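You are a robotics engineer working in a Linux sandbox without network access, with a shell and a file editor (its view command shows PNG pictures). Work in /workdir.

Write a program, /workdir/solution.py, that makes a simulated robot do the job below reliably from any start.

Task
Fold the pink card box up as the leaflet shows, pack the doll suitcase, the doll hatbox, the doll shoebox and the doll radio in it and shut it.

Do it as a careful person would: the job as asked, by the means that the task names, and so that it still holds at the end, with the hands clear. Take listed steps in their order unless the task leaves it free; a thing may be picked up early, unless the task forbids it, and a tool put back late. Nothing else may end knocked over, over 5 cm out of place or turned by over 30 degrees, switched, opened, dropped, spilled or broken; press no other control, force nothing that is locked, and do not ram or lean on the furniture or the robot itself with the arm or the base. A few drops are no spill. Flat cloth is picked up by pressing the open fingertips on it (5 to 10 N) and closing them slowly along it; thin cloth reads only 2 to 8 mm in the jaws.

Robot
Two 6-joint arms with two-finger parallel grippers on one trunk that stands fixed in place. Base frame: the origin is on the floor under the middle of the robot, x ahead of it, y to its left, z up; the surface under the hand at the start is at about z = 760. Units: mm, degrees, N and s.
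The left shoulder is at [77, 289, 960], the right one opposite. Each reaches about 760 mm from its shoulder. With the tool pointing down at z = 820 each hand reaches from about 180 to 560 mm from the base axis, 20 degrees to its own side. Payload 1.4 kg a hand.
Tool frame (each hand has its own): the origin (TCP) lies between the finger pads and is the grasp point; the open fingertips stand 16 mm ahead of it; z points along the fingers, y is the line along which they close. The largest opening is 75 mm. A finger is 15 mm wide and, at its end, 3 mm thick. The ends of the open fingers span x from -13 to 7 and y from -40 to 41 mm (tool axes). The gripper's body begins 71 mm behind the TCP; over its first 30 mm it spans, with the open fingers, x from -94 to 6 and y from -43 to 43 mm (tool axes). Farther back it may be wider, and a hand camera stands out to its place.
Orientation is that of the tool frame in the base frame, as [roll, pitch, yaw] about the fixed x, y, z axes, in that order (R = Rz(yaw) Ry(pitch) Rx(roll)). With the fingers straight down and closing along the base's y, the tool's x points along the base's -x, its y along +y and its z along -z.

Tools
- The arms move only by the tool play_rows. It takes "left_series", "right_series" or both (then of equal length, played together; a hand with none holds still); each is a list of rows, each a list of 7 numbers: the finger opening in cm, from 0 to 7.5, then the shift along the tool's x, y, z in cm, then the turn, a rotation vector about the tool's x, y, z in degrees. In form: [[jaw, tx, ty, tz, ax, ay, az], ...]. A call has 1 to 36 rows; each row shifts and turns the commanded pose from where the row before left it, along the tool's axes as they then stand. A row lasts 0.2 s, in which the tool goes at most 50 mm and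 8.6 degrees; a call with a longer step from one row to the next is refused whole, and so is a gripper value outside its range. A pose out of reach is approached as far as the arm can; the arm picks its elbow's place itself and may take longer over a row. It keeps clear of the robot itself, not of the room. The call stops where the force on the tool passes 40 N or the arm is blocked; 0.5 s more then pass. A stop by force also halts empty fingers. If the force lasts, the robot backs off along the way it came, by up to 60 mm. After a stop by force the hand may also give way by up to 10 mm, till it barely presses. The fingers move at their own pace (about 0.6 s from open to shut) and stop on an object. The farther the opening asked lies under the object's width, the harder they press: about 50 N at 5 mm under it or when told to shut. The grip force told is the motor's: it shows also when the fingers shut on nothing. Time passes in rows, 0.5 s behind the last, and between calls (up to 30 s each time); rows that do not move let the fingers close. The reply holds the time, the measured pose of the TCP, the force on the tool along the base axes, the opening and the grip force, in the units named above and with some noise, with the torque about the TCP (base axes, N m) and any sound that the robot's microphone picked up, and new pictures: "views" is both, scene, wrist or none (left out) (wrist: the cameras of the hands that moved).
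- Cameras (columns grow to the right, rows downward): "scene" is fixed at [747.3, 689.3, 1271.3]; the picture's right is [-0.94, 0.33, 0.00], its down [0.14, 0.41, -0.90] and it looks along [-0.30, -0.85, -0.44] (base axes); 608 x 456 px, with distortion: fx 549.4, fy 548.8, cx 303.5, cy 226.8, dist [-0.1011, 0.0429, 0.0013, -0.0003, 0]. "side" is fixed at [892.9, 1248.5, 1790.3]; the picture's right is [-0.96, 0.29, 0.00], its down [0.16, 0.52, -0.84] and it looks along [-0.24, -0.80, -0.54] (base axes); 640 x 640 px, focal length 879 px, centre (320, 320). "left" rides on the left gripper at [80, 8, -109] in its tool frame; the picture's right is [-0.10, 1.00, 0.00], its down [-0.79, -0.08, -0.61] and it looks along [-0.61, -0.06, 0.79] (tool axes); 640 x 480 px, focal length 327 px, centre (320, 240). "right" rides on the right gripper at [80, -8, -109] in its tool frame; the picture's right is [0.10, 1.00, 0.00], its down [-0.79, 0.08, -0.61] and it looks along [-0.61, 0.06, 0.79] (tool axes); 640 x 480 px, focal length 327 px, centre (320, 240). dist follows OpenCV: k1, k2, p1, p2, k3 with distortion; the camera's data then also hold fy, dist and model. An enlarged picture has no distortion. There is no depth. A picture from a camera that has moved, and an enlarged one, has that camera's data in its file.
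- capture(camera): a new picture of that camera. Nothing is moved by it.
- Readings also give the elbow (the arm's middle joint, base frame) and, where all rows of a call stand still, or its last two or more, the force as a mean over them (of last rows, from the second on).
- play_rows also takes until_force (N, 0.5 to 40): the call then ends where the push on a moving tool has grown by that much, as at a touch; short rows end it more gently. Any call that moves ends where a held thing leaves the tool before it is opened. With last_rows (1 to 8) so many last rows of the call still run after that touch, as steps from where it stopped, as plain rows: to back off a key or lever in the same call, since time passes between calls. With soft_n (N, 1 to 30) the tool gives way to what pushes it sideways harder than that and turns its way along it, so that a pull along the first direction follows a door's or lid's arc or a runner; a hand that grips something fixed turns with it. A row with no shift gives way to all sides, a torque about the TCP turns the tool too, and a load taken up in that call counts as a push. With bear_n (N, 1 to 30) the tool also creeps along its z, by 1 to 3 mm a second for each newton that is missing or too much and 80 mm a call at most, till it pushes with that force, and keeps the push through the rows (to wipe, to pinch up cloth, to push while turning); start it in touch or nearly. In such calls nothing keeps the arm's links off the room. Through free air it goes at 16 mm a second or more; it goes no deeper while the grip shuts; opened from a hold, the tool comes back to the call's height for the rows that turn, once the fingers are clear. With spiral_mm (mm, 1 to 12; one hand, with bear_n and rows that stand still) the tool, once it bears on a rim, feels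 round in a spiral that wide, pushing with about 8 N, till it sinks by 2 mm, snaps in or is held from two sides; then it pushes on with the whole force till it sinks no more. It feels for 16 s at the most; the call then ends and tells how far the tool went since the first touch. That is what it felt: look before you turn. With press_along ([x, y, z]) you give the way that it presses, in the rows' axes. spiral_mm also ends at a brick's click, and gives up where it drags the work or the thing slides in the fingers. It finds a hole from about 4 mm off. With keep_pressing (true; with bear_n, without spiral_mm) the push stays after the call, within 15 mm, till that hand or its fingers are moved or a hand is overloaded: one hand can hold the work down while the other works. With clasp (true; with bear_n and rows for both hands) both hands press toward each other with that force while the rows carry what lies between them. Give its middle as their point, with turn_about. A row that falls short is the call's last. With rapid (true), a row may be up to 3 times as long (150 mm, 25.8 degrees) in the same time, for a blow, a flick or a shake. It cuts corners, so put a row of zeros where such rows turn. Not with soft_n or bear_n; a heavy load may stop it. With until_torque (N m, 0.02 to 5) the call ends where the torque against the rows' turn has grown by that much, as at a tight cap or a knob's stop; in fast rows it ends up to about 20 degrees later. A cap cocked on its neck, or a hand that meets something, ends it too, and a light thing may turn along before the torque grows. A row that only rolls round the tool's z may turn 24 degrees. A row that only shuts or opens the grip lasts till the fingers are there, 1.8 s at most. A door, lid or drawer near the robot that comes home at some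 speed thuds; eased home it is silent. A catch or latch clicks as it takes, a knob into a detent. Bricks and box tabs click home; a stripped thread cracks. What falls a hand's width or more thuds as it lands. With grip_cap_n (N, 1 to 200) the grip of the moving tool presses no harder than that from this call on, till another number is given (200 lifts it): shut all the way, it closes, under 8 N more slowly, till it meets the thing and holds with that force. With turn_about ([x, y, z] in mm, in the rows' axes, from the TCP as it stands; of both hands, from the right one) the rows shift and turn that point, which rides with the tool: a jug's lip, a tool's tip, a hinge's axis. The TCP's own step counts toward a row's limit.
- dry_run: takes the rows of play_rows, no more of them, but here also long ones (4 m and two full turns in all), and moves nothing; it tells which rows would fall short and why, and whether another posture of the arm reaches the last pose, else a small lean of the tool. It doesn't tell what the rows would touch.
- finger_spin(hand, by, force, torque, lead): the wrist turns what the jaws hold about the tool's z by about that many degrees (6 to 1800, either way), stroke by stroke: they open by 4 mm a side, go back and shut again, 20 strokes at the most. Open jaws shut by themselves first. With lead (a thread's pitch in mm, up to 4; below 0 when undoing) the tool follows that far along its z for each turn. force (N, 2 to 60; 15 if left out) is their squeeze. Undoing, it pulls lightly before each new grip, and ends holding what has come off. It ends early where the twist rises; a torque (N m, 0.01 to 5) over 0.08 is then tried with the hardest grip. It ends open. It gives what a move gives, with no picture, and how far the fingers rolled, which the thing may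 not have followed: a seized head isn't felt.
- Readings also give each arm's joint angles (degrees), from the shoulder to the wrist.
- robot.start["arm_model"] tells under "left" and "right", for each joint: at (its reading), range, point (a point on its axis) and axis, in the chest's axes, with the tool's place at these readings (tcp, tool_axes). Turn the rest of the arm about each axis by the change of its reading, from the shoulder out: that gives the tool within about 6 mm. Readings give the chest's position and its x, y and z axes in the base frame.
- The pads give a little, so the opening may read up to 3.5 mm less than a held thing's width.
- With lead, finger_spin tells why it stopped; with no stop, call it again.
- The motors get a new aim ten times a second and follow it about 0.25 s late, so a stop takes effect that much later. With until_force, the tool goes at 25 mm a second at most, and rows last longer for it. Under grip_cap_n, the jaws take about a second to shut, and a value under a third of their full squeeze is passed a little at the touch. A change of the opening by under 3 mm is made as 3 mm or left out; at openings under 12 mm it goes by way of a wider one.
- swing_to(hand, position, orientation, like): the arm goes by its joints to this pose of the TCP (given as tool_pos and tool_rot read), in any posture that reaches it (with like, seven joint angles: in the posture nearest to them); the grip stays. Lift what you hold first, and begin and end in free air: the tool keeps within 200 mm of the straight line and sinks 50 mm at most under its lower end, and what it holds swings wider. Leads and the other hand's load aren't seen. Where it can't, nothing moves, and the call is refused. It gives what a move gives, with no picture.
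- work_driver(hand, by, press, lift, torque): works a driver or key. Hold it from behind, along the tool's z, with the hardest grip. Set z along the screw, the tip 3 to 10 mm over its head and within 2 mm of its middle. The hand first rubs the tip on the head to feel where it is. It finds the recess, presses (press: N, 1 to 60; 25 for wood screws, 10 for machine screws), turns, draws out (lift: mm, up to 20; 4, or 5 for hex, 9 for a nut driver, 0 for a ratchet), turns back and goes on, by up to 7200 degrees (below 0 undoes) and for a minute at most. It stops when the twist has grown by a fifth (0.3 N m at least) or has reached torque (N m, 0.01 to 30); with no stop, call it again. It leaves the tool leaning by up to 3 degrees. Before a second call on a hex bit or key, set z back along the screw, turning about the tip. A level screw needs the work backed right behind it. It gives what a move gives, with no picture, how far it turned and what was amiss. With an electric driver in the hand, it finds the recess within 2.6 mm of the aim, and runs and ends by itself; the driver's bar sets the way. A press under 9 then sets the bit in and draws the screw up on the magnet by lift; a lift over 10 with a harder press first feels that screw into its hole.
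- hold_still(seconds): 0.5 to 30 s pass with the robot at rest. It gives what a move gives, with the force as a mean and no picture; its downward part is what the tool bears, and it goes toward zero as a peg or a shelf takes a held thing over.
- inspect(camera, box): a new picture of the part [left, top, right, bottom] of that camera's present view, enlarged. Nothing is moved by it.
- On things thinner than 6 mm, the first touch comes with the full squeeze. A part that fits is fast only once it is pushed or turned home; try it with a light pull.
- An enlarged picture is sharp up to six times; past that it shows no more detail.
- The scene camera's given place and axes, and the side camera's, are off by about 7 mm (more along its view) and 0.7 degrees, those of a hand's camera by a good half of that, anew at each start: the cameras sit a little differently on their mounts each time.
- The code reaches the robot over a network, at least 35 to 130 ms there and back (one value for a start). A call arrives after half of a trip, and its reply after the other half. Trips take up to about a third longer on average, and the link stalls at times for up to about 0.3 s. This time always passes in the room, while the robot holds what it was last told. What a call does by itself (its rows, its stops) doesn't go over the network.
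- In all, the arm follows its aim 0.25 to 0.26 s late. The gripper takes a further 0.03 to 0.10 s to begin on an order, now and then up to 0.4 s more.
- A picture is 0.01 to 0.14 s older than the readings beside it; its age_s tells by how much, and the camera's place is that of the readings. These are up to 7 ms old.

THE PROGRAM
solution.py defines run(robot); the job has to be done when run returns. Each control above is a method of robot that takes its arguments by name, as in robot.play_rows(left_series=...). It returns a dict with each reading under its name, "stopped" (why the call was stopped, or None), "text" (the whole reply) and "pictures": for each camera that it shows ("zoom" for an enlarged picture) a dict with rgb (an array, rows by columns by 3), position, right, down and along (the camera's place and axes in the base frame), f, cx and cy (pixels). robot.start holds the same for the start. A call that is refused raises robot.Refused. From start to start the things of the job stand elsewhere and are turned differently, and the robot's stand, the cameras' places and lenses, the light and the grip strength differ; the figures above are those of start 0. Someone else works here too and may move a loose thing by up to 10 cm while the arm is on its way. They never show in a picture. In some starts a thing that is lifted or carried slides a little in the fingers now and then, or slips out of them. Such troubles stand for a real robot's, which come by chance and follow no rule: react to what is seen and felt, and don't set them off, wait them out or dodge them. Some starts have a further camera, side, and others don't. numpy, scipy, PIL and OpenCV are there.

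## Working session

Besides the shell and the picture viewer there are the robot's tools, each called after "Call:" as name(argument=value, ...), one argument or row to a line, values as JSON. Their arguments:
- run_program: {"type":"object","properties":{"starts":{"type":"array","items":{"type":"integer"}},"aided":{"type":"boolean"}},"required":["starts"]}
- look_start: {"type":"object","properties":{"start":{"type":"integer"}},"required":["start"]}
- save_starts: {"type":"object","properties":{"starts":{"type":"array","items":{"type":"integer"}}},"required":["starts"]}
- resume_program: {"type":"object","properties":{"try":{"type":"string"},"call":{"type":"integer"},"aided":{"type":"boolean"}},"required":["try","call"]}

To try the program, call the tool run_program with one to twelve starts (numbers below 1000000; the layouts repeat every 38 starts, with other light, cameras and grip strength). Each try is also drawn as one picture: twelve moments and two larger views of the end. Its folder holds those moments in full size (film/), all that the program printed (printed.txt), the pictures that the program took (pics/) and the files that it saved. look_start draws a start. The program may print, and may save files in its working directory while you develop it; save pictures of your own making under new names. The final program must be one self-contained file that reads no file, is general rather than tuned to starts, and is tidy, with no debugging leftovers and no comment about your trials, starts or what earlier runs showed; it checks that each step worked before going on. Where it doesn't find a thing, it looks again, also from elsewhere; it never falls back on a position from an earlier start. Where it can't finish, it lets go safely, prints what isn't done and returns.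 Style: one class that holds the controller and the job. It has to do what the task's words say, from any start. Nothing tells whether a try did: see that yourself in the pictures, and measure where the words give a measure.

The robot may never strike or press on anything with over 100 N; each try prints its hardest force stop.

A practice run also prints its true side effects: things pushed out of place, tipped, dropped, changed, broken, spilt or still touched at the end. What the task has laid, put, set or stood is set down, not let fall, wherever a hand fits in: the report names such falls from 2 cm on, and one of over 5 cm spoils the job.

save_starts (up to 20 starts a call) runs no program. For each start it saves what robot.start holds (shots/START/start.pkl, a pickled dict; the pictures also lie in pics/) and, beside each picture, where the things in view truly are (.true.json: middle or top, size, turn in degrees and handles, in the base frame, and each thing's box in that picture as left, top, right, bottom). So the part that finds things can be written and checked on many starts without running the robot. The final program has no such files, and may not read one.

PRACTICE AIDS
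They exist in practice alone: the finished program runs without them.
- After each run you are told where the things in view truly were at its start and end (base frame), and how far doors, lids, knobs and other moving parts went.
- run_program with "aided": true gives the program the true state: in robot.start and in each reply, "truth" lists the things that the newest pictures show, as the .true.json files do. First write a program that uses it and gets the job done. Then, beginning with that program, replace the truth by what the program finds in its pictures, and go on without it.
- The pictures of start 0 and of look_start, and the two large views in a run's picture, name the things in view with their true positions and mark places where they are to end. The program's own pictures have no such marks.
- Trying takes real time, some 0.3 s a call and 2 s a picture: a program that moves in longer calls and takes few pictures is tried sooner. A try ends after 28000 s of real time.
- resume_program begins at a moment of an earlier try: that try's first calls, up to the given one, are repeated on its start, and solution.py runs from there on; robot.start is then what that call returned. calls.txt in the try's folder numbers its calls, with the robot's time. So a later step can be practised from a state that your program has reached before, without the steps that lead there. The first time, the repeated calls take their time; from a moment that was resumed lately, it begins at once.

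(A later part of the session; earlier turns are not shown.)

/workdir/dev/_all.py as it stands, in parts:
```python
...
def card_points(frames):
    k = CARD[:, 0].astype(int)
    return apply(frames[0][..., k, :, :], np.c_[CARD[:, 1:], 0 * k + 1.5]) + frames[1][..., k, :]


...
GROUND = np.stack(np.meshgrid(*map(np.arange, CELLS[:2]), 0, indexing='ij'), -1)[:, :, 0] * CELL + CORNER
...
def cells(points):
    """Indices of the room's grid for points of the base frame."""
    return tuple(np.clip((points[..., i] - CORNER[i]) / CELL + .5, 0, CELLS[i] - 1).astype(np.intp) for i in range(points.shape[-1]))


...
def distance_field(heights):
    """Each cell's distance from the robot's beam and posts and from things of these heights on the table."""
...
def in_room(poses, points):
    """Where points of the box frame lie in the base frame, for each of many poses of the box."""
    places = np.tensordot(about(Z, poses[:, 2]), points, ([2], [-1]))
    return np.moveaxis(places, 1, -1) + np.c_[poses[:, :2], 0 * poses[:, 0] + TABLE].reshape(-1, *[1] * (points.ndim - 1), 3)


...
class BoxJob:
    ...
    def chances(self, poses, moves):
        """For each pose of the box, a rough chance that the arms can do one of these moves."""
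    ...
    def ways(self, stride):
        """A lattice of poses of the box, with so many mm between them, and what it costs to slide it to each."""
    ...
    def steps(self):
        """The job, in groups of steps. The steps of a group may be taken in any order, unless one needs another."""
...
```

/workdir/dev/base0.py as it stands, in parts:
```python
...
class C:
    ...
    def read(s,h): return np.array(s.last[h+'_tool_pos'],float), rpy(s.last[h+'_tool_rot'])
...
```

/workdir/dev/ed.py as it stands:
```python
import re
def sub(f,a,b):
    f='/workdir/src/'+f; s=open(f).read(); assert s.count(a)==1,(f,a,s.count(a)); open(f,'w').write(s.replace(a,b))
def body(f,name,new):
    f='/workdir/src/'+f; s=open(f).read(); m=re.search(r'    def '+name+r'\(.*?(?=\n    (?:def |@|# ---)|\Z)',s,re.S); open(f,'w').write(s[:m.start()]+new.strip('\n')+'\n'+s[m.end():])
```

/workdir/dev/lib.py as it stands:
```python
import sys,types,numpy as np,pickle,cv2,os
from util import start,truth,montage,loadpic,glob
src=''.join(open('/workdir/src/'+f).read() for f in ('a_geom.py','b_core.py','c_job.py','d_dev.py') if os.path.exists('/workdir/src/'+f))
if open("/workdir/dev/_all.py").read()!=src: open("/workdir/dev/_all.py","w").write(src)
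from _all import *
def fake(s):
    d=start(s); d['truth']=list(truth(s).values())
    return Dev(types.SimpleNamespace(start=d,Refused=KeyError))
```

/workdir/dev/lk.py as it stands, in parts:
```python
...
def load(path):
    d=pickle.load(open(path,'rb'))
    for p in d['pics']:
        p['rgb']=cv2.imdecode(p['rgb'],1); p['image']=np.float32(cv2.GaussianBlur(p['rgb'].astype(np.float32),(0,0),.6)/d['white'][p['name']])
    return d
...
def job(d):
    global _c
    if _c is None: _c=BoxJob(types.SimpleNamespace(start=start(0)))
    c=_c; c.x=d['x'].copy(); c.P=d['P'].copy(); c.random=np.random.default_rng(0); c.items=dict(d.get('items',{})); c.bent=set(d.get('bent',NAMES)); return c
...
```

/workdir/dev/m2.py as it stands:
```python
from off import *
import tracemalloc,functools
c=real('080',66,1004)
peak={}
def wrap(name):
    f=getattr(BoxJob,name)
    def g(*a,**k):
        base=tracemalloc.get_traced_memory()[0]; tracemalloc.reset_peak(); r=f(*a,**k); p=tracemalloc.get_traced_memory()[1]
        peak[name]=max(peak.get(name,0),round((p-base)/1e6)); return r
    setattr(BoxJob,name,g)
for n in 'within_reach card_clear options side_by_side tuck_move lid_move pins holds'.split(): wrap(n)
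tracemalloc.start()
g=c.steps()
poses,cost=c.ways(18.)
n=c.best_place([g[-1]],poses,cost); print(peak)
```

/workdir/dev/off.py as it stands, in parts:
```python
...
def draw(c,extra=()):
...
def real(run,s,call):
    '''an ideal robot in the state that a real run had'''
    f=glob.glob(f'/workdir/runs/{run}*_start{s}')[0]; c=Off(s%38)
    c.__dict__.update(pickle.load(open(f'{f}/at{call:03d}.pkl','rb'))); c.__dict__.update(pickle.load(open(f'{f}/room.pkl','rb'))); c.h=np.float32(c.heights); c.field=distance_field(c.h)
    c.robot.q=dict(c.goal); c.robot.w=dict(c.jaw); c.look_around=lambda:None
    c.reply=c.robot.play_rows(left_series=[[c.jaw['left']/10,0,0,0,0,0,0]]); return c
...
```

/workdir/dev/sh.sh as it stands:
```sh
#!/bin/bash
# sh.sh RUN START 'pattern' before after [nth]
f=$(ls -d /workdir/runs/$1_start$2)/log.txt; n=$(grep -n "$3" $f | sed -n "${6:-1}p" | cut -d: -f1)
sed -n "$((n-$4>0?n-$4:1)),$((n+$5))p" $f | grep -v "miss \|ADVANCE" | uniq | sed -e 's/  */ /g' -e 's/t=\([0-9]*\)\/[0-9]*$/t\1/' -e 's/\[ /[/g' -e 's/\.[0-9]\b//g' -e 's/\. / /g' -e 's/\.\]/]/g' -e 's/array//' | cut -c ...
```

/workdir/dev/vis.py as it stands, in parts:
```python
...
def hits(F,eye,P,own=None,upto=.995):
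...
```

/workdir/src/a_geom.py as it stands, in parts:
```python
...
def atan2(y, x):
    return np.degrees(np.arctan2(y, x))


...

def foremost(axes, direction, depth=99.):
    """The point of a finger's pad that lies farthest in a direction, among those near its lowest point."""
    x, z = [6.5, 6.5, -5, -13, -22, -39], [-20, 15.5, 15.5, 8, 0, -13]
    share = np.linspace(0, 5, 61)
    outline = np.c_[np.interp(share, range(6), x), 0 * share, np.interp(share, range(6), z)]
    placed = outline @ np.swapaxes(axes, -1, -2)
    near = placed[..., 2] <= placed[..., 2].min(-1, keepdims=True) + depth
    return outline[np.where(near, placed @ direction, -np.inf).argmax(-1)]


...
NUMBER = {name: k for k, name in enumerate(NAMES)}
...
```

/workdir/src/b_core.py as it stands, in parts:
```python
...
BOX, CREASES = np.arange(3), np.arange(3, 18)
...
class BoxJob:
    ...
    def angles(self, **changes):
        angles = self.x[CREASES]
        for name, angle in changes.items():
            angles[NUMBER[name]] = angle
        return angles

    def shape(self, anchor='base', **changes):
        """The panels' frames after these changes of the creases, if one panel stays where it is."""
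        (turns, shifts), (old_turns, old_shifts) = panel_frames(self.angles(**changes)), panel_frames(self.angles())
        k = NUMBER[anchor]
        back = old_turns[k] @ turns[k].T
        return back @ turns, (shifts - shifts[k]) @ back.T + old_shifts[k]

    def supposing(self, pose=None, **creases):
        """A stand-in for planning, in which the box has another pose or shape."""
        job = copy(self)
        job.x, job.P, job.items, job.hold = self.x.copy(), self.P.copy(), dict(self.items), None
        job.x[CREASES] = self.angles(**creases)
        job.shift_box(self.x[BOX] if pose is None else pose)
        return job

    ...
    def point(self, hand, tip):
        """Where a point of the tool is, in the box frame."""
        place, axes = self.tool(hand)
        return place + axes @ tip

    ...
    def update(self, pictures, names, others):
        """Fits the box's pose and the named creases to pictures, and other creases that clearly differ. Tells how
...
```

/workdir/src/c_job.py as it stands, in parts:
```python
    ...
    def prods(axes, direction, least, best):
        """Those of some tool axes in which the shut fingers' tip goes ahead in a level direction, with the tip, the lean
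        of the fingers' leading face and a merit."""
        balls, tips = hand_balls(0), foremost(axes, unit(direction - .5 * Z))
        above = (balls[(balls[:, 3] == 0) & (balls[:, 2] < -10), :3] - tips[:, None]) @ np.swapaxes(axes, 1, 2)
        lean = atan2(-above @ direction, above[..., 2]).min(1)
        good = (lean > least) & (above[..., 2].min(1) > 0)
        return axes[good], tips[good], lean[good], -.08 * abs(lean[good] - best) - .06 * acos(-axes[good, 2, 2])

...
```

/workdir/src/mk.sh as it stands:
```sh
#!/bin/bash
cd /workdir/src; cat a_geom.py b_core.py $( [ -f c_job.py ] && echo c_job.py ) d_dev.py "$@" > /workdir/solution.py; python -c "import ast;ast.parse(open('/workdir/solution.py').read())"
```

```bash
cd /workdir/dev; python - <<'E'
from ed import *
sub('c_job.py','''        above = (balls[(balls[:, 3] == 0) & (balls[:, 2] < -10), :3] - tips[:, None]) @ np.swapaxes(axes, 1, 2)
        lean = atan2(-above @ direction, above[..., 2]).min(1)
        good = (lean > least) & (above[..., 2].min(1) > 0)
''','''        finger = np.float32(balls[(balls[:, 3] == 0) & (balls[:, 2] < -10), :3])
        behind, above = (np.float32(way) @ finger.T - np.float32(way * tips).sum(1)[:, None] for way in (-direction @ axes, Z @ axes))
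        lean = atan2(behind, above).min(1)
        good = (lean > least) & (above.min(1) > 0)
''')
sub('a_geom.py','''    placed = outline @ np.swapaxes(axes, -1, -2)
    near = placed[..., 2] <= placed[..., 2].min(-1, keepdims=True) + depth
    return outline[np.where(near, placed @ direction, -np.inf).argmax(-1)]
''','''    return outline[(direction @ axes @ outline.T).argmax(-1)]
''')
sub('a_geom.py','''def foremost(axes, direction, depth=99.):
    """The point of a finger's pad that lies farthest in a direction, among those near its lowest point."""''','''def foremost(axes, direction):
    """The point of a finger's pad that lies farthest in a direction."""''')
E
grep -n "foremost(" ../src/*_*.py | grep -v "foremost(axes, -Z)" | cut -c1-190; python m2.py | tail -1; sed -n '/^STROKES/,/^ITEMS/p' ../src/a_geom.py; grep -n "^BEAM\|^BULK\|^AFAR\|^CELL\|^LOOSE\|^RIM\|^MIDDLE\|^STOWAGE" ../src/a_geom.py;  grep -n "def tilted" -A8 ../src/a_geom.py
```

```text
../src/a_geom.py:182:def foremost(axes, direction):
../src/c_job.py:412:        tips = foremost(axes[:, -1], -Z)[:, None] - np.multiply.outer(np.outer(side, keys[:, 2] / 2), Y)
../src/c_job.py:469:        balls, tips = hand_balls(0), foremost(axes, unit(direction - .5 * Z))
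../src/c_job.py:511:        sole, stride = foremost(axes, -about(X, AJAR - 90) @ Z), np.outer(38 * np.sign(axes[:, 1, 1]), Y)
../src/c_job.py:641:            heights = 3.5 + abs(sin(rolls)) * (width / 2 + 12) - apply(tools, foremost(tools, -Z))[:, 2]
../src/c_job.py:668:        swept, tips = item_points(name, pose) + np.multiply.outer([.5, 1], way)[:, None], foremost(tools, -Z)
{'within_reach': 108, 'tuck_move': 80, 'lid_move': 82, 'pins': 5, 'holds': 8, 'card_clear': 22, 'options': 36, 'side_by_side': 1}
STROKES = {'sideL': (48.1, (-40, 40), MIDDLE), 'sideR': (48.1, (-40, 40), MIDDLE), 'flap': (40.3, (-40, 40), ((-45, 135), (45, 190))),
           'wingL': (40, (182, 220), ((-25, 150), (70, 225))), 'wingR': (40, (182, 220), ((-70, 150), (25, 225)))}
# Where a wall that stands is gripped: between two points of the flat blank, and the way in from its edge.
GRIPS = {'sideL': ([(-130, -35, 1.5), (-130, 48, 1.5)], X), 'sideR': ([(130, -35, 1.5), (130, 48, 1.5)], -X),
         'wingL': ([(-117, 168, 1.5), (-117, 205, 1.5)], X), 'wingR': ([(117, 168, 1.5), (117, 205, 1.5)], -X),
         'front': ([(-70, -113, 4), (70, -113, 4)], Y)}
# Where a panel is held down, and by which walls the rest of the blank is then tipped up.
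TIPPING = {'front': (((-22, -92), (22, -83)), ('sideL', 'sideR')),
           'sideL': (((-116, -30), (-107, 30)), ('sideR',)), 'sideR': (((107, -30), (116, 30)), ('sideL',)),
           'wingL': (((-109, 182), (-102, 212)), ('sideR', 'wingR')), 'wingR': (((102, 182), (109, 212)), ('sideL', 'wingL')),
           'flap': (((-25, 263), (25, 270)), ('sideL', 'sideR', 'wingL', 'wingR'))}


def carriers(name):
    """The panels whose creases move this one."""
    return [name] + carriers(PANELS[name][0]) if PANELS[name][0] else []


CARRIED = np.array([[other in carriers(name) for other in NAMES] for name in NAMES])


def panel_frames(angles):
    """Turn and shift that take each panel from the flat blank to its place in the box frame."""
    turns = np.moveaxis(turn(np.array([panel[2] for panel in PANELS.values()]) * np.asarray(angles)[..., None]), -3, 0)
    axes, shifts = [turns[0]], [0 * turns[0, ..., 0]]
    for k, (parent, point, *_) in list(enumerate(PANELS.values()))[1:]:
        axes.append(axes[NUMBER[parent]] @ turns[k])
        shifts.append(apply(axes[NUMBER[parent]], point - turns[k] @ point) + shifts[NUMBER[parent]])
    return np.stack(axes, -3), np.stack(shifts, -2)


def edge_samples(step=4):
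    """Rows [panel, x, y, outward x, outward y, kind] along the panels' edges: 0 for a fold, 1 for a cut, 2 for a slot."""
    rows = []
    for k, (name, (*_, outline, cuts)) in enumerate(PANELS.items()):
        edges = [(a, b, i in cuts) for i, (a, b) in enumerate(zip(outline, np.roll(outline, -1, 0)))]
        if name == 'base':
            for x0, x1 in ((34.5, 71.1), (-71.1, -34.5)):
                edges += [((x0, -62.8), (x1, -62.8), 2), ((x1, -67.5), (x0, -67.5), 2)]
        if name == 'inner':
            edges[3:] = [((x0, y), (x1, y), 1) for x0, x1, y in ((-90.4, -71, -172.9), (-68, -38, -175.7), (-35, 35, -172.9),
                                                                 (38, 68, -175.7), (71, 90.4, -172.9))]
        for a, b, kind in edges:
            way = np.subtract(b, a)
            count, along = max(1, int(np.linalg.norm(way) / step)), unit(way)
            rows += [[k, *(a + way * (i + .5) / count), along[1], -along[0], kind] for i in range(count)]
    return np.array(rows)


EDGES = edge_samples()


def outside(name, flat):
    """How far points of the flat blank lie outside a panel's outline (below zero: inside)."""
    outline = PANELS[name][3]
    along = unit(np.roll(outline, -1, 0) - outline)
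    normals = np.c_[along[:, 1], -along[:, 0]]
    return (flat[..., :2] @ normals.T - (outline * normals).sum(1)).max(-1)


def card_samples(step=18):
    """Rows [panel, x, y] spread over the blank."""
    rows = []
    for k, (name, (*_, outline, _)) in enumerate(PANELS.items()):
        lines = [np.linspace(low, high, int((high - low) / step) + 2) for low, high in zip(outline.min(0), outline.max(0))]
        grid = np.array(list(product(*lines)))
        rows += [[k, *point] for point in (*grid[outside(name, grid) < .1], *outline)]
    return np.unique(rows, axis=0)


CARD = card_samples()


def card_points(frames):
    k = CARD[:, 0].astype(int)
    return apply(frames[0][..., k, :, :], np.c_[CARD[:, 1:], 0 * k + 1.5]) + frames[1][..., k, :]


def tilted(frames, angle):
    """The panels' frames when the box rides on its front edge."""
    swing, edge = about(X, angle), -73 * Y
    return swing @ frames[0], (frames[1] - edge) @ swing.T + edge


def panel_gap(frames, name, points):
    """Distance of points of the box frame from a panel."""
    k = NUMBER[name]
    flat = (points - frames[1][k]) @ frames[0][k]
    beside, above = outside(name, flat), abs(flat[..., 2] - 1.5) - 1.5
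    return np.hypot(np.maximum(beside, 0), np.maximum(above, 0)) + np.minimum(np.maximum(beside, above), 0)


def card_between(frames, eye, points, own, upto=.995):
    """Whether the ray from the eye to each point meets a panel other than its own. Frames and eye may be stacks."""
    met, rays = np.zeros(points.shape[:-1], bool), points - eye[..., None, :]
    for k, name in enumerate(NAMES):
        turns = frames[0][..., k, :, :]
        start, ray = (eye - frames[1][..., k, :])[..., None, :] @ turns, rays @ turns
        share = (1.5 - start[..., 2]) / np.where(abs(ray[..., 2]) < 1e-9, 1e-9, ray[..., 2])
        x, y = (start[..., i] + share * ray[..., i] for i in (0, 1))
        (left, near), (right, far) = PANELS[name][3].min(0), PANELS[name][3].max(0)
        close = (x > left) & (x < right) & (y > near) & (y < far) & (share > 0) & (share < upto) & (own != k)
        met[close] |= outside(name, np.c_[x[close], y[close]]) < 0
    return met


# ---------------------------------------------------------------- the things to pack

# name: size and hue
ITEMS = {'suitcase': ((60, 42, 18), 180), 'hatbox': ((44, 44, 18), 275), 'shoebox': ((50, 30, 18), 48), 'radio': ((52, 30, 17), 0)}
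191:BULK = np.array([[-44, 0, -90, 55], [90, 0, -117, 37], [-44, 0, -170, 50], [-40, 0, -35, 20]])
193:LOOSE = np.r_[np.clip(.06 * (15.5 - hand_balls(0)[:, 2]), 0, 8), [8] * 13]
237:MIDDLE, RIM = ((-60, -55), (60, 55)), ((-40, -67), (40, -66.5))
349:STOWAGE = np.array([[-84, -54], [84, 62]])  # the part of the box's bottom that its wings and flap leave free
367:CELL, CORNER, CELLS = 5, np.array([0, -800, TABLE]), np.array([220, 290, 80])
370:BEAM = np.array([[-120, -435, 792], [178, 435, 862]])
372:AFAR = np.min([np.linalg.norm(GROUND - arm_foot(hand), axis=-1) for hand in SIDE], 0)  # from the nearer arm's foot
317:def tilted(frames, angle):
318-    """The panels' frames when the box rides on its front edge."""
319-    swing, edge = about(X, angle), -73 * Y
320-    return swing @ frames[0], (frames[1] - edge) @ swing.T + edge
321-
322-
323-def panel_gap(frames, name, points):
324-    """Distance of points of the box frame from a panel."""
325-    k = NUMBER[name]
```

```bash
cd /workdir/dev; cat > m3.py <<'E'
from off import *
c=real('080',49,267); x0=c.x[BOX].copy()
h0=c.h.copy(); c.h=np.where((c.h==12)&(np.linalg.norm(GROUND[...,:2]-c.home,axis=-1)>140),0,c.h); c.field=distance_field(c.h)
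g=c.steps(); aj=[x for x in g[0] if x.name=='sideR ajar'][0]; fo=[x for x in g[0] if x.name=='sideR'][0]
poses,cost=c.ways(12.); near=np.nonzero(cost.ravel()<900)[0]; print(len(near))
a=c.chances(poses[near],aj.moves(c)); j=c.supposing(sideR=10); b=j.chances(poses[near],fo.moves(j))
f0=distance_field(h0); pts=card_points(c.shape()); hits=(f0[cells(in_room(poses[near],pts))]==0).sum(1)
for k in np.argsort(cost.flat[near])[a[np.argsort(cost.flat[near])]>.3][:14]: print((poses[near[k]]-x0).round(),round(cost.flat[near[k]]),a[k].round(2),b[k].round(2),hits[k])
k=np.argsort(cost.flat[near])[(a*b)[np.argsort(cost.flat[near])]>.2][:1]; c.h=h0
cv2.imwrite("/workdir/m1.png",draw(c,poses[near[k]])[...,::-1])
E
python m3.py 2>&1 | tail -16 | cut -c1-250
```

```text
801
[59. -5. 13.] 38 0.51 0.0 15
[ 53. -14.   7.] 48 0.48 0.0 3
[59.  7. 13.] 50 0.52 0.0 12
[84. 10. 27.] 69 0.54 0.4 28
[ 89. -51. 320.] 352 0.46 0.58 28
[101. -51. 320.] 439 0.46 0.71 35
```

View /workdir/m1.png

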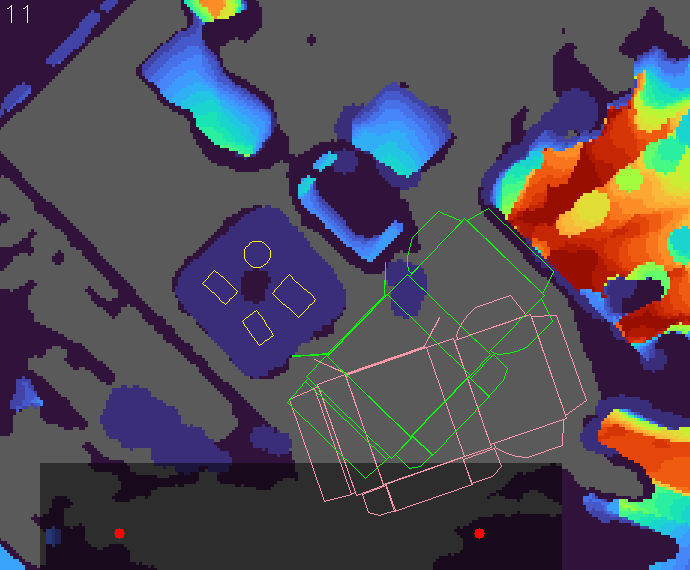

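```bash
cd /workdir/dev; W=175 ./sh.sh 080 39 'TROUBLE' 62 10
```

```text
1023 r lead tip [-166 -165 13] err [-2 -2 2 ] F [2 1 0] w 75 t1534
1025 r lead tip [-162 -162 8] err [-2 -2 -0] F [-3 -1 1] w 75 t1535
1028 r carry tip [-152 -155 72] err [0 -0 -5] F [2 1 -1] w 51 t1540
 look 58 n4 q42 off [-0 -0 0] 
1036 r set_down tip [-45 36 8] err [-0 -2 -2] F [-0 -0 0] w 51 t1552
1039 r set_down tip [-46 35 75] err [-1 -3 -2] F [0 -0 -1] w 63 t1555
 item radio True [421 -170 1286 3] off [1 4 ] -3 z 771 tilt 0
 STEP lid
 slide from [370 -144 1271] to [365 -125 1621] in 1
 chose right q [33 39 92 47 90 27] lean 1 at [-4 -69 43 ] hold None 1s
 look 59 n4 q44 off [-0 -0 0] 
1048 r take tip [-5 -71 27] err [-1 -1 -0] F [0 0 1 ] w 35 t1571
1051 r slide tip [-17 -91 27 ] err [-2 -3 -1 ] F [-2 -1 0] w 8 box [364 -124 -179] t1574
1054 r let_go tip [-4 -71 70 ] err [0 -1 -3 ] F [-0 -1 -1] w 35 t1577
 look 60 n4 q43 off [-0 -0 0] 
 STEP lid
 chose right q [-27 16 119 33 57 -12] lean 33 at [-0 245 93] hold (([-18, -78, 63]), 50) 3s
 look 61 n4 q51 off [-0 -0 0] 
1070 l lead tip [-17 -71 58] err [-0 -4 -1] F [-0 0 1] w 0 t1600
1072 l lead tip [-18 -66 61] err [-1 -3 0] F [0 -0 0] w 0 t1601
1074 l pin tip [-11 -71 44] err [4 -7 -5 ] F [-1 -2 14] w 0 t1602
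1076 r shut_lid tip [0 235 75] err [0 -2 -3] F [-0 0 0] w 0 t1604
1080 r shut_lid tip [0 10 95] err [0 -2 -4] F [0 1 1] w 0 back=91 lid=53 t1615
1082 r shut_lid tip [2 -5 90 ] err [3 -3 -5] F [0 -0 2 ] w 73 lid=62 t1618
 look 62 n3 q51 off [-0 -0 0] 
1087 r step_on tip [2 -7 89] err [3 -2 0] F [1 3 10] w 73 lid=63 t1620
1089 r stand tip [6 40 65] err [3 -2 -1] F [-0 0 7] w 73 t1622
 stand 63 [7 60 54] [3 -6 89 ]
1091 l shut_lid tip [-17 -121 74] err [-0 -4 -1] F [-1 1 -0] w 0 t1625
 look 63 n3 q48 off [-0 -0 0] 
1096 r stand tip [6 40 63] err [4 -2 -2] F [1 1 10] w 73 lid=66 t1628
 stand 63 [8 60 53] [3 -6 87]
 look 64 n3 q34 off [-0 -0 0] lid=68
1105 l lead tip [-19 -97 79] err [-1 -3 2 ] F [2 -1 -0] w 0 t1641
1107 l lead tip [-19 -94 78] err [-2 -2 2] F [-1 -0 0] w 0 t1642
1109 l tuck_flap tip [-18 -77 81] err [-0 2 7] F [2 -1 0] w 0 flap=55 t1643
1111 l tuck_flap tip [-20 -67 75] err [-2 7 10 ] F [1 -2 0] w 0 back=89 lid=72 flap=72 t1645
1113 r stand tip [7 40 62] err [4 -2 -3] F [0 3 14] w 73 t1646
 stand 64 [8 60 52] [4 -7 86]
1115 l tuck_flap tip [-20 -64 69] err [-2 3 11 ] F [3 -5 1] w 0 lid=74 flap=82 t1647
1117 l tuck_flap tip [-19 -63 68] err [-2 -4 12] F [2 -7 2] w 0 back=88 t1648
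1119 l lead tip [-20 -62 68] err [-2 -13 13] F [0 -6 5] w 0 back=86 lid=78 flap=78 t1650
1121 l lead tip [-19 -60 68] err [-4 -19 20] F [-0 -10 8] w 0 flap=80 rearR=89 rearL=89 t1651
1123 l lead tip [-19 -59 67] err [-5 -26 28] F [2 -15 12] w 0 t1652
1125 l tuck_flap tip [-19 -58 68] err [-6 -33 36] F [4 -19 11] w 0 t1654
1127 r stand tip [10 42 60] err [7 3 4] F [4 14 29 ] w 72 flap=78 t1656
 stand 81 [12 64 56] [5 -10 68]
 !! 1129 ['stopped in row 4 (right hand): the force on the tool passed its limit at 57 N (the readings are from after the stop); the commande']
1129 l lead tip [-16 -69 65] err [-0 0 -0] F [-0 1 -0] w 0 back=90 lid=82 flap=46 rearR=92 rearL=92 t1657
TROUBLE the left arm was stopped: stopped in row 4 (right hand): the force on the tool passed its limit at 57 N (the readings are from after the stop); the commanded pose is n
1131 l withdraw tip [-23 -70 65] err [-0 -0 -0] F [0 -0 -0] w 0 t1658
1133 l withdraw tip [-25 -78 145] err [-1 0 -3] F [-0 1 -0] w 0 t1661
1135 r withdraw tip [2 24 59] err [0 0 0] F [0 0 3 ] w 73 t1662
1138 r withdraw tip [14 29 137] err [3 2 -5] F [-0 0 -1] w 73 back=77 lid=59 t1666
 look 65 n4 q42 off [-1 -0 -0] back:77/77 lid:58/59 flap:54/46 
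 STEP back wall
TROUBLE the box has no place where the arms reach it
```

```bash
cd /workdir/dev; W=175 ./sh.sh 080 42 'TROUBLE' 12 14; grep -n "suitcase" ../runs/080_start42/log.txt | cut -c1-140 | tail -14
```

```text
1166 l lead tip [36 -49 72] err [-0 4 12] F [-0 0 1] w 0 t1606
1168 l lead tip [35 -51 68] err [-1 4 12] F [0 -1 2 ] w 0 t1607
1170 l tuck_flap tip [37 -103 106 ] err [1 -2 2] F [0 0 -1] w 0 t1610
1172 r stand tip [-1 38 51] err [4 4 -6] F [1 0 8] w 74 back=88 lid=95 flap=85 t1611
 stand 84 [-0 61 48] [-2 -14 57]
 look 60 n3 q27 ['flap'] off [0 -0 -0] lid:84/95 flap:92/85 wingL:120/95 
 vantage ['flap']
 look 61 n4 q29 ['flap'] off [0 -0 -0] lid:84/95 flap:92/84 wingL:120/95 
1180 r stand tip [-0 37 47] err [0 0 -0] F [1 0 11] w 74 t1620
TROUBLE the right arm would fall short: row 4 (row 4: the arm would meet the other arm; short by 6 mm and 3 degrees; no clear posture reaches the last pose from here; it does 
1181 r withdraw tip [3 22 48] err [0 -0 0] F [1 0 11] w 74 t1620
 look 62 n4 q45 ['lid'] off [0 -0 -0] back:87/88 lid:95/95 rearL:94/90 wingL:120/95 
 vantage ['lid']
1187 r withdraw tip [3 22 48] err [0 -0 0] F [1 0 11] w 74 t1620
 look 63 n4 q44 ['lid'] off [0 -0 -0] back:87/88 lid:96/95 rearL:94/90 wingL:120/95 
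 vantage ['lid']
 look 64 n5 q45 off [0 -0 -0] back:87/88 lid:93/95 rearL:94/90 wingL:120/95 
 RESYNC right [-4 -0 1 -1 -3 -2] [-0, -0, -0]
 RESYNC None [-0 0 0 -0 -0 -0] [-1, 0, -0]
381:   item suitcase True [287.2 -18.2 982.3   3.5] off [-9.8  3.8] 4 z 772.0 tilt 0
382:ADVANCE call 863 ['suitcase', 'hatbox', 'shoebox', 'radio']
402:ADVANCE call 900 ['suitcase', 'shoebox', 'radio']
424:ADVANCE call 937 ['suitcase', 'radio']
444:ADVANCE call 972 ['suitcase']
445:      STEP suitcase
447:   item suitcase True [287.2 -21.2 982.3   3.5] off [-9.8 -0.2] 3 z 772.0 tilt 0
449:   item suitcase True [287.1 -30.2 981.3   3.5] off [-9.9 -9.2] 2 z 772.0 tilt 0
461:   item suitcase True [311.5   2.4 997.4   3.5] off [-8.5  4.4] 2 z 772.0 tilt 0
462:ADVANCE call 1005 ['suitcase']
463:      STEP suitcase
465:   item suitcase True [309.5   1.4 997.4   3.5] off [-10.5   3.4] 2 z 772.0 tilt 0
467:   item suitcase True [308.5   0.4 998.4   3.5] off [-11.5   2.4] 3 z 772.0 tilt 0
479:   item suitcase True [ 291.6  -17.6 1084.3    3.5] off [-7.4 -0.6] 0 z 772.0 tilt 0
```

```bash
cd /workdir/dev; cat > tk.py <<'E'
import sys,glob,re
for f in sorted(glob.glob(f'/workdir/runs/{sys.argv[1]}_start*/log.txt')):
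    L=open(f).read().split('\n'); st=dict(back=0,lid=0,flap=0); out=[]; on=False
    for l in L:
        m=re.search(r't=\d+/',l)
        for k in st:
            v=re.search(rf' {k}=(-?\d+)',l)
            if v: st[k]=int(v[1])
        if 'step_on tip' in l and not on: on=True; out.append('\n   ')
        if on and l.strip().startswith('stand'):
            v=re.findall(r'-?\d+\.?\d*',l); out.append(f'S{v[0]}(y{float(v[2]):.0f} z{float(v[3]):.0f})')
        elif on and m and (' tuck_flap' in l or ' lead' in l):
            v=re.findall(r'-?\d+\.?\d*',l.split('tip')[1]); o=f"{st['back']+st['lid']-90}/{st['flap']}"
            if not out[-1].startswith(o): out.append(o)
        if on and ('TROUBLE' in l or 'ADVANCE' in l): on=False; out.append('!'*('TROUBLE' in l))
    print(f.split('start')[1][:3],' '.join(out),'end',st['back']+st['lid']-90,st['flap'])
E
python tk.py 080
```

```text
39/ 
    S63(y61 z55) S63(y61 z54) 69/54 69/55 71/72 S64(y60 z53) 73/82 72/82 74/78 74/80 S81(y65 z57) 82/46 ! 
    S64(y62 z56) S64(y61 z54) 72/46 S63(y57 z52) 80/46 83/46 S82(y55 z50) 84/43 S82(y58 z51) S93(y56 z54)  
    S64(y65 z56) S64(y64 z55) 64/31 64/38 64/62 S64(y65 z55) 64/82 64/97 64/111 S81(y58 z51) 93/85 S83(y61 z49) S94(y58 z50) end 93 85
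40/ 
    S64(y70 z51) S65(y66 z54) S65(y67 z52) 65/51 65/53 65/68 S66(y68 z51) 65/82 65/88 65/98 65/104 65/109 65/111 S84(y66 z52) 84/94 S84(y66 z50) S97(y66 z53) end 92 85
42/ 
    S64(y65 z53) S64(y64 z53) 64/55 64/59 64/76 S64(y63 z52) 64/90 64/101 64/109 64/113 S82(y61 z48) 83/96 S83(y64 z50) S64(y67 z52) S64(y63 z52) S64(y62 z52) 84/91 S65(y61 z51) 84/91 S83(y56 z48) 92/88 S84(y61 z49) ! end 93 85
43/ 
    S63(y63 z54) S63(y62 z54) 64/72 64/81 64/94 S63(y62 z53) 64/105 64/113 64/122 64/120 S80(y58 z50) 82/98 82/96 83/96 93/88 S82(y60 z49) S94(y59 z48) end 89 88
44/ 
    S63(y68 z52) S64(y64 z54) S64(y64 z54) 64/53 64/59 64/74 S64(y63 z53) 64/88 64/97 64/107 64/108 S82(y61 z50) 83/96 84/96 S83(y62 z50) S94(y61 z50) end 92 85
45/ 
    S64(y63 z54) S64(y63 z54) 64/53 64/56 64/74 S64(y63 z54) 64/90 64/99 64/111 64/112 S83(y62 z51) 93/88 S84(y62 z50) S95(y59 z51) end 93 85
46/ 
    S63(y62 z54) S63(y61 z53) 64/52 64/55 64/71 S63(y60 z51) 64/84 64/94 64/104 64/108 63/109 S79(y57 z48) 93/88 S84(y60 z47) S94(y60 z47) end 92 86
48/ 
    S64(y64 z53) S64(y64 z53) 64/53 64/56 64/79 S64(y64 z53) 64/95 64/104 64/117 S81(y60 z50) 83/96 84/96 S83(y62 z51) S64(y64 z53) S64(y63 z52) 84/91 S64(y62 z52) 84/93 S82(y57 z49) 92/88 S82(y60 z50) S94(y58 z50) end 92 86
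49/  end -90 0
51/ 
    S64(y66 z52) S64(y65 z52) S64(y65 z52) 64/46 64/50 64/68 S64(y64 z51) 64/85 64/97 64/109 64/110 64/113 S82(y64 z50) 83/96 S83(y62 z50) S94(y62 z50) end 92 86
63/ 
    S64(y68 z53) S65(y68 z54) S65(y64 z55) S65(y64 z54) 64/38 64/40 64/57 S65(y63 z54) 64/76 64/84 64/91 64/105 64/115 64/118 S84(y62 z50) 92/88 S84(y62 z50) S65(y61 z51) S67(y62 z50) S68(y57 z50) S68(y51 z53) S68(y50 z50) 93/84 S69(y51 z49) 93/84 S87(y48 z48) 92/88 S87(y49 z49) S100(y47 z58) end 93 84
66/  end -58 56
```

```bash
cd /workdir/dev; cat sp.py | head -40; cat lk.py; grep -n "wingL" ../src/a_geom.py | head -3 | cut -c1-220; ls ../runs/080_start42/spot* | tail -12 | xargs -n1 basename | tr '\n' ' '; grep -h "item " ../runs/080_start*/log.txt | awk '{for(i=1;i<=NF;i++) if($i=="off") {s=$(i+1) " " $(i+2) " " $(i+3); gsub(/[\[\]]/," ",s); split(s,a," "); d=sqrt(a[1]^2+a[2]^2); b=int(d/2); h[b]++}} END{for(k=0;k<12;k++) printf "%d:%d ",2*k,h[k]}'
```

```text
"""sp.py RUN:START:CALL ... : draw spot fits"""
from lk import *
def spotload(a):
    r,s,n=a.split(':'); d=load(f'{folder(r,s)}/spot{int(n):03d}.pkl'); c=job(d); c.items[d['name']]=d['pose'].copy(); c.trace=lambda *a:None; return d,c
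def pic(d,c,size=480):
    p=d['pics'][0]; v=c.view(p); name=d['name']; ok=BoxJob.fit_item(c,name,[v],d['pose']); t=d['t']
    tp=np.r_[t['centre'][:2],t['yaw'],d['pose'][3]]
    im=p['rgb'].copy(); m=tint(v.image,ITEMS[name][1],v.card); m=m>.55*grown(m,-2).max(); z=2
    im=cv2.resize(im,None,fx=z,fy=z,interpolation=cv2.INTER_CUBIC)
    cv2.drawContours(im,cv2.findContours(cv2.resize(np.uint8(m),None,fx=z,fy=z),cv2.RETR_LIST,cv2.CHAIN_APPROX_NONE)[0],-1,(255,255,255),1)
    cv2.drawContours(im,cv2.findContours(cv2.resize(np.uint8(~v.free),None,fx=z,fy=z),cv2.RETR_LIST,cv2.CHAIN_APPROX_NONE)[0],-1,(0,0,255),1)
    for pose,col in ((c.items[name],(0,255,0)),(tp,(255,0,255))):
        u=(project(p,(item_points(name,pose)-v.eye)@v.axes)+.5)*z
        cv2.polylines(im,[np.int32(u[1::2])],True,col,1,cv2.LINE_AA)
    cx,cy=np.clip(u.mean(0).astype(int),size//2,np.array(im.shape[1::-1])-size//2)
    print(name,ok,(c.items[name]-tp)[:3].round(),'prior',(d['pose']-tp)[:3].round())
    return im[cy-size//2:cy+size//2,cx-size//2:cx+size//2]
if __name__=='__main__':
    montage([pic(*spotload(a)) for a in sys.argv[1:]],3,'/workdir/m1.png')
from lib import *
import sys
def folder(run,s): return glob.glob(f'/workdir/runs/{run}*_start{s}')[0]
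def load(path):
    d=pickle.load(open(path,'rb'))
    for p in d['pics']:
        p['rgb']=cv2.imdecode(p['rgb'],1); p['image']=np.float32(cv2.GaussianBlur(p['rgb'].astype(np.float32),(0,0),.6)/d['white'][p['name']])
    return d
_c=None
def job(d):
    global _c
    if _c is None: _c=BoxJob(types.SimpleNamespace(start=start(0)))
    c=_c; c.x=d['x'].copy(); c.P=d['P'].copy(); c.random=np.random.default_rng(0); c.items=dict(d.get('items',{})); c.bent=set(d.get('bent',NAMES)); return c
def overlay(c,p,x=None,z=1.3):
    x=c.x if x is None else x
    im=cv2.resize(p['rgb'],None,fx=z,fy=z,interpolation=cv2.INTER_CUBIC); axes,eye=c.camera(p,x); fr=panel_frames(x[CREASES])
    def px(P):
        s=(P-eye)@axes; return np.int32(((project(p,s)+.5)*z-.5)*8),s[...,2]>20
    for k,n in enumerate(NAMES):
        o=PANELS[n][3]; o=np.concatenate([np.linspace(a,b,int(np.linalg.norm(b-a)/4)+2) for a,b in zip(o,np.roll(o,-1,0))])
        P=np.c_[o,0*o[:,0]+1.5]@fr[0][k].T+fr[1][k]; u,ok=px(P); ok&=~card_between(fr,eye,P,np.full(len(P),k),.98)
        for a in u[ok]: cv2.circle(im,a.tolist(),6,(0,255,0),-1,cv2.LINE_AA,3)
    for h in SIDE:
        pl,t=c.tool(h,p['joints'][h],x)
        for side in (1,-1):
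            F=finger_points(side,p['openings'][h])@t.T+pl; u,ok=px(F)
            if ok.all():
                for j in (0,3): cv2.polylines(im,[np.ascontiguousarray(u[:,j])],False,(255,255,0),1,cv2.LINE_AA,3)
    return im
if __name__=='__main__':
    d=load(f'{folder(sys.argv[1],sys.argv[2])}/look{int(sys.argv[3]):03d}.pkl'); c=job(d)
    if len(sys.argv)>4: c.x[CREASES]=d['true']
    print(d['who'],d['names'],'true',d['true'].round(),'sd',np.sqrt(np.diag(c.P))[[0,1,2]].round(2))
    for h in SIDE: print(h,c.x[ARM[h]].round(1))
    montage([cv2.resize(overlay(c,p,z=720/p['rgb'].shape[1]),(720,540)) for p in d['pics']],2,'/workdir/m1.png')
240:           'wingL': (40, (182, 220), ((-25, 150), (70, 225))), 'wingR': (40, (182, 220), ((-70, 150), (25, 225)))}
243:         'wingL': ([(-117, 168, 1.5), (-117, 205, 1.5)], X), 'wingR': ([(117, 168, 1.5), (117, 205, 1.5)], -X),
248:           'wingL': (((-109, 182), (-102, 212)), ('sideR', 'wingR')), 'wingR': (((102, 182), (109, 212)), ('sideL', 'wingL')),
spot863.pkl spot870.pkl spot873.pkl spot900.pkl spot907.pkl spot910.pkl spot937.pkl spot942.pkl spot945.pkl spot972.pkl spot977.pkl spot980.pkl 0:10 2:45 4:14 6:24 8:15 10:11 12:12 14:9 16:1 18:0 20:0 22:0 
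```

```bash
cd /workdir/dev; python sp.py 080:42:863 080:42:977 080:42:1005 2>&1 | tail -4; grep "settled off" ../runs/080_start*/log.txt | sed 's/.*start//' | tr '\n' ' '; grep -n "wing" ../src/a_geom.py | head -5 | cut -c1-220
```

```text
suitcase True [-10.   4. 904.] prior [ -7. -11. 900.]
suitcase True [-10.  -0. 903.] prior [-10.   3. 903.]
suitcase True [ -9.   4. 902.] prior [ -1.  -9. 903.]
39/log.txt:   settled off True [ 1.5  4.3 -0.3] 40/log.txt:   settled off True [-6.  -4.7 -0.1] 42/log.txt:   settled off True [-8.7  1.1  0. ] 43/log.txt:   settled off True [-3.4 -1.6 -0.5] 44/log.txt:   settled off True [ 5.2  5.9 -1.2] 45/log.txt:   settled off True [ 8.5  0.5 -0.1] 46/log.txt:   settled off True [-2.1 -1.  -0.5] 48/log.txt:   settled off True [ 6.2 -4.  -0.6] 49/log.txt:   settled off True [-6.5 -1.2 -0.4] 51/log.txt:   settled off True [ 2.  -3.4 -0.5] 63/log.txt:   settled off True [ 1.2 -1.4 -0.1] 66/log.txt:   settled off True [-2.9 -1.1  0.3] 221:                ('wing', 'lid', (92, 0), (0, -1),
240:           'wingL': (40, (182, 220), ((-25, 150), (70, 225))), 'wingR': (40, (182, 220), ((-70, 150), (25, 225)))}
243:         'wingL': ([(-117, 168, 1.5), (-117, 205, 1.5)], X), 'wingR': ([(117, 168, 1.5), (117, 205, 1.5)], -X),
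248:           'wingL': (((-109, 182), (-102, 212)), ('sideR', 'wingR')), 'wingR': (((102, 182), (109, 212)), ('sideL', 'wingL')),
249:           'flap': (((-25, 263), (25, 270)), ('sideL', 'sideR', 'wingL', 'wingR'))}
```

View /workdir/m1.png

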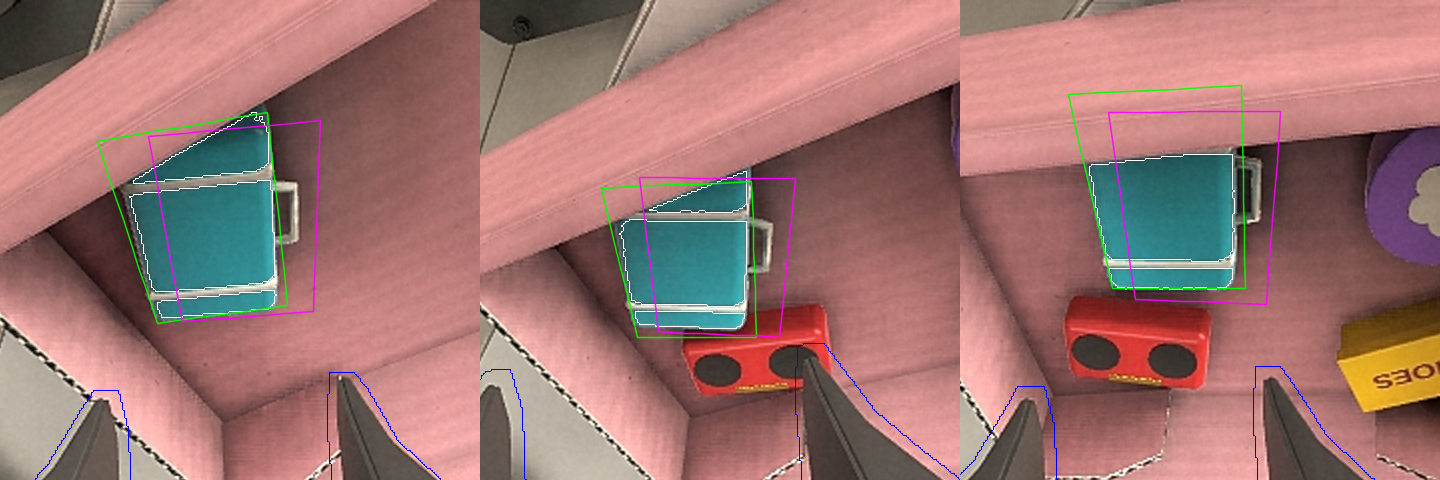

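```bash
cd /workdir/dev; cat > lv.py <<'E'
from lk import *
import re
k=[NUMBER[n] for n in ('back','lid','flap')]
for f in sorted(glob.glob('/workdir/runs/080_start*')):
    o=[]
    for p in sorted(glob.glob(f+'/look*.pkl'))[-16:]:
        d=pickle.load(open(p,'rb'))
        if d['who'][0]=='shut_lid' and 'flap' in d['others']:
            d=load(p); c=job(d); c.clicks=2; c.trace=lambda *a:None; c.x[CREASES]=c.angles(back=89,lid=64)
            q,db=c.update(d['pics'],['lid'],['flap']); a=c.angles()[k]; t=d['true'][k]
            o.append(f"{a[0]+a[1]-89:.0f}/{t[0]+t[1]-89:.0f} f{a[2]:.0f}/{t[2]:.0f}{'?'*len(db)}")
        if d['who'][0]=='tuck_flap' and d['names']:
            d=load(p); c=job(d); c.clicks=2; c.trace=lambda *a:None
            q,db=c.update(d['pics'],['flap'],[]); a=c.angles()[k]; t=d['true'][k]
            o.append(f"[{p[-7:-4]} {a[0]+a[1]-89:.0f}/{t[0]+t[1]-89:.0f} F{a[2]:.0f}/{t[2]:.0f}{'?'*len(db)}]")
    print(f[-2:],' | '.join(o))
E
python lv.py; sed -n 212,236p ../src/a_geom.py | cut -c1-200; grep -n "^SWINGS" -A3 ../src/a_geom.py
```

```text
39 
40 
42 
43 
44 
45 
46 
48 
49 
51 
63 
66 
        'lid': ('back', (0, 119.5), (1, 0), both([(92, 119.5), (92, 253.2)]), []),
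        'flap': ('lid', (0, 253.2), (1, 0), both([(87, 253.2), (75.3, 293.5)]), [0, 1, 2])}
    for tag, s in (('R', 1), ('L', -1)):
        for name, parent, point, axis, outline, cuts in (
                ('side', 'base', (96.5, 0), (0, -1), [(96.5, -68.3), (144.6, -68.3), (144.6, 68.3), (96.5, 68.3)], [1]),
                ('ear', 'side' + tag, (0, -68.3), (-1, 0),
                 [(99.6, -68.3), (99.6, -128.3), (132.8, -128.3), (142.9, -108), (142.9, -68.3)], [0, 1, 2, 3]),
                ('rear', 'side' + tag, (0, 68.3), (1, 0),
                 [(99.6, 68.3), (142.9, 68.3), (142.9, 104), (132.8, 124), (99.6, 124)], [1, 2, 3, 4]),
                ('wing', 'lid', (92, 0), (0, -1),
                 [(92, 125), (99, 126), (107, 131), (115.5, 141), (124, 153), (132, 170), (132, 231.4), (92, 247)],
                 [1, 2, 3, 4, 5, 6])):
            if s < 0:
                outline, cuts = mirror(outline), [(len(outline) - 2 - i) % len(outline) for i in cuts]
            panels[name + tag] = (parent, (s * point[0], point[1]), (axis[0], s * axis[1]), outline, cuts)
    return {name: (parent, np.array([*point, 1.5]), np.array([*axis, 0.]), np.array(outline, float), cuts)
            for name, (parent, point, axis, outline, cuts) in panels.items()}


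PANELS = box_panels()
NAMES = list(PANELS)
NUMBER = {name: k for k, name in enumerate(NAMES)}
SWINGS = np.array([(-45, 175) if 'ear' in name else (0, 96 if name in ('front', 'back', 'lid') else 120) for name in NAMES])
TORQUE = 190.0  # N mm that it takes to fold a long crease
AJAR = 63  # the lid's angle while its flap is bent in
234:SWINGS = np.array([(-45, 175) if 'ear' in name else (0, 96 if name in ('front', 'back', 'lid') else 120) for name in NAMES])
235-TORQUE = 190.0  # N mm that it takes to fold a long crease
236-AJAR = 63  # the lid's angle while its flap is bent in
237-MIDDLE, RIM = ((-60, -55), (60, 55)), ((-40, -67), (40, -66.5))
```

```bash
cd /workdir/dev; sed -i "s/d\['who'\]\[0\]=='shut_lid' and 'flap' in/d['who'][0]=='advance' and 'lid' in d['others'] and not d['names'] and 'flap' in/; s/d\['who'\]\[0\]=='tuck_flap' and d\['names'\]/d['who'][0]=='shut_lid' and d['names']==['flap']/" lv.py; python lv.py
```

```text
39 64/65 f31/32 | [107 82/94 F92/84?] | [108 82/94 F72/84]
40 64/65 f55/51 | [059 84/86 F59/94?] | [060 84/86 F79/93?]
42 65/65 f56/55 | [057 83/84 F66/94] | 85/85 f67/91 | [060 83/94 F92/85?] | [061 83/94 F92/84?]
43 64/64 f71/72 | [059 82/94 F92/88?] | [060 82/94 F92/88?]
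44 65/65 f54/53 | [085 83/84 F76/95]
45 65/65 f54/53 | [067 84/94 F74/87]
46 64/65 f56/52 | [062 84/94 F92/88?] | [063 84/94 F73/87]
48 64/65 f53/53 | [065 83/85 F92/95?] | [066 83/85 F68/95] | 86/85 f68/91 | [069 82/94 F92/88?] | [070 82/94 F78/88]
49 
51 65/65 f45/46 | [072 84/85 F75/95]
63 65/66 f44/38 | [068 85/94 F58/88] | 87/94 f62/84 | [071 87/94 F92/88?] | [072 87/94 F77/88]
66 
```

```bash
cd /workdir/dev; W=150 ./sh.sh 080 39 'stand 9' 42 12 1 | grep -v "lead tip"; sed -i 's/\[-16:\]/[-int(sys.argv[2]):]/; s/080_start\*/080_start"+sys.argv[1]+"/; s/glob.glob(.\/workdir\/runs\/080_start"+sys.argv\[1\]+".)/glob.glob("\/workdir\/runs\/080_start"+sys.argv[1])/' lv.py; python lv.py 39 50
```

```text
1362 r shut_lid tip [-0 148 145] err [0 -2 -1] F [2 -1 0] w 0 t2147
1364 r shut_lid tip [4 7 97] err [5 -4 -2] F [-0 0 2] w 0 back=82 lid=64 wingR=94 wingL=91 t2155
1366 r shut_lid tip [0 13 83 ] err [1 0 -4] F [-1 0 2] w 74 back=84 lid=69 t2157
 look 87 n3 q45 off [-0 -1 -0] back:89/84 lid:64/69 flap:54/46 
1371 r step_on tip [1 8 81] err [2 -1 0] F [1 -0 4] w 74 back=87 t2160
1373 r stand tip [35 46 63] err [3 -1 -0] F [-1 0 5] w 74 t2161
 stand 64 [50 61 55] [2 9 81]
1375 l shut_lid tip [-32 -116 76] err [-0 0 0] F [-1 1 -1] w 0 t2165
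 look 88 n3 q46 off [0 -0 -0] lid:65/69 flap:54/46 
1380 r stand tip [35 45 62] err [2 -1 -2] F [-0 0 7] w 74 lid=75 t2167
 stand 64 [49 61 54] [1 8 80]
 look 89 n3 q30 off [-0 -0 -0] lid:65/75 flap:54/46 
1391 l tuck_flap tip [-8 -64 89] err [-2 13 15 ] F [-0 -1 0] w 0 t2184
1393 l tuck_flap tip [-10 -40 96 ] err [-4 31 30] F [0 -1 0] w 0 t2186
1395 r stand tip [36 41 60] err [3 -5 -4] F [-1 1 8] w 73 back=90 lid=80 t2187
 stand 63 [50 57 52] [2 4 78]
1397 l tuck_flap tip [-10 -31 91] err [-5 33 34 ] F [-0 -1 0 ] w 0 t2188
1399 l tuck_flap tip [-7 -27 85] err [-2 29 29] F [-1 -0 0] w 0 t2189
1407 l tuck_flap tip [-5 -37 69] err [-5 34 35] F [-0 2 -0] w 0 t2195
1409 r stand tip [36 37 52] err [4 -6 -2] F [-1 1 19] w 74 lid=84 flap=43 t2196
 stand 82 [51 55 50] [3 -3 58]
1417 l tuck_flap tip [-5 -90 111] err [-0 0 0] F [0 0 -0] w 0 t2202
1419 r stand tip [36 40 52] err [3 -3 -2] F [0 -1 8] w 74 t2204
 stand 82 [50 57 50] [2 -0 58]
 look 90 n3 q43 ['flap'] off [-0 -0 -0] flap:89/43 
 vantage ['flap']
 look 91 n4 q46 ['flap'] off [-0 -0 -0] flap:89/43 
1427 r stand tip [35 38 52] err [2 -4 4] F [4 2 20] w 73 lid=88 flap=10 t2211
 stand 93 [49 56 53] [1 -2 50]
1429 r shut_lid tip [21 31 105] err [0 1 0] F [-0 0 -0] w 74 back=83 lid=65 flap=31 rearR=91 t2214
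 look 92 n4 q33 off [-1 -0 -0] back:82/83 lid:102/65 flap:61/31 
 look 93 n4 q37 off [-1 -0 -0] back:50/83 lid:53/51 flap:61/31 lid=51
 STEP back wall
 slide from [361 -146 2720] to [325 -206 2720] in 5
 chose right q [36 33 102 43 90 20] lean 1 at [8 -69 43 ] hold None 1s
 look 94 n4 q42 off [-1 -1 -0] back:50/83 flap:61/31 
1449 r take tip [7 -69 28] err [-0 -0 0] F [1 0 1] w 36 back=51 t2273
1452 r slide tip [63 -27 27] err [0 -1 -0] F [-2 -1 -1] w 8 inner=98 box [321 -208 -160] t2278
39 64/64 f54/54 | 64/66 f55/46 | [090 82/86 F89/43?] | [091 82/86 F89/43?] | 64/65 f31/32 | [107 82/94 F92/84?] | [108 82/94 F72/84]
```

```bash
cd /workdir/dev; cat > lv2.py <<'E'
from lk import *
k=[NUMBER[n] for n in ('back','lid','flap')]
for n in map(int,sys.argv[2:]):
    d=load(f'/workdir/runs/080_start{sys.argv[1]}/look{n:03d}.pkl'); c=job(d); c.clicks=2; c.trace=lambda *a:None; c.x[CREASES]=c.angles(back=89,lid=64)
    q,db=c.update(d['pics'],['lid'],['flap']); print(n,c.angles()[k].round(),d['true'][k].round(),db,c.margins,[p['name'] for p in d['pics']])
E
python lv2.py 39 63 64 88 89 90 91; python lk.py 080 39 91 t >/dev/null
```

```text
63 [89. 64. 54.] [91. 63. 54.] [] {'lid': np.float64(82.23289108276367), 'flap': np.float64(40.78062629699707)} ['scene', 'side', 'left']
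64 [89. 70. 49.] [91. 68. 54.] [] {'lid': np.float64(46.93876647949219), 'flap': np.float64(27.857367515563965)} ['scene', 'side', 'left']
88 [89. 65. 55.] [86. 69. 46.] [] {'lid': np.float64(41.70558547973633), 'flap': np.float64(40.21790885925293)} ['scene', 'side', 'left']
89 [89. 80.  3.] [87. 75. 46.] [] {'lid': np.float64(144.60977172851562), 'flap': np.float64(9.799807786941528)} ['scene', 'side', 'left']
90 [89. 86. 41.] [90. 85. 43.] [] {'lid': np.float64(88.1308822631836), 'flap': np.float64(11.393352627754211)} ['scene', 'side', 'left']
91 [89. 86. 45.] [90. 85. 43.] [] {'lid': np.float64(113.12130737304688), 'flap': np.float64(9.851381540298462)} ['scene', 'side', 'left', 'left']
```

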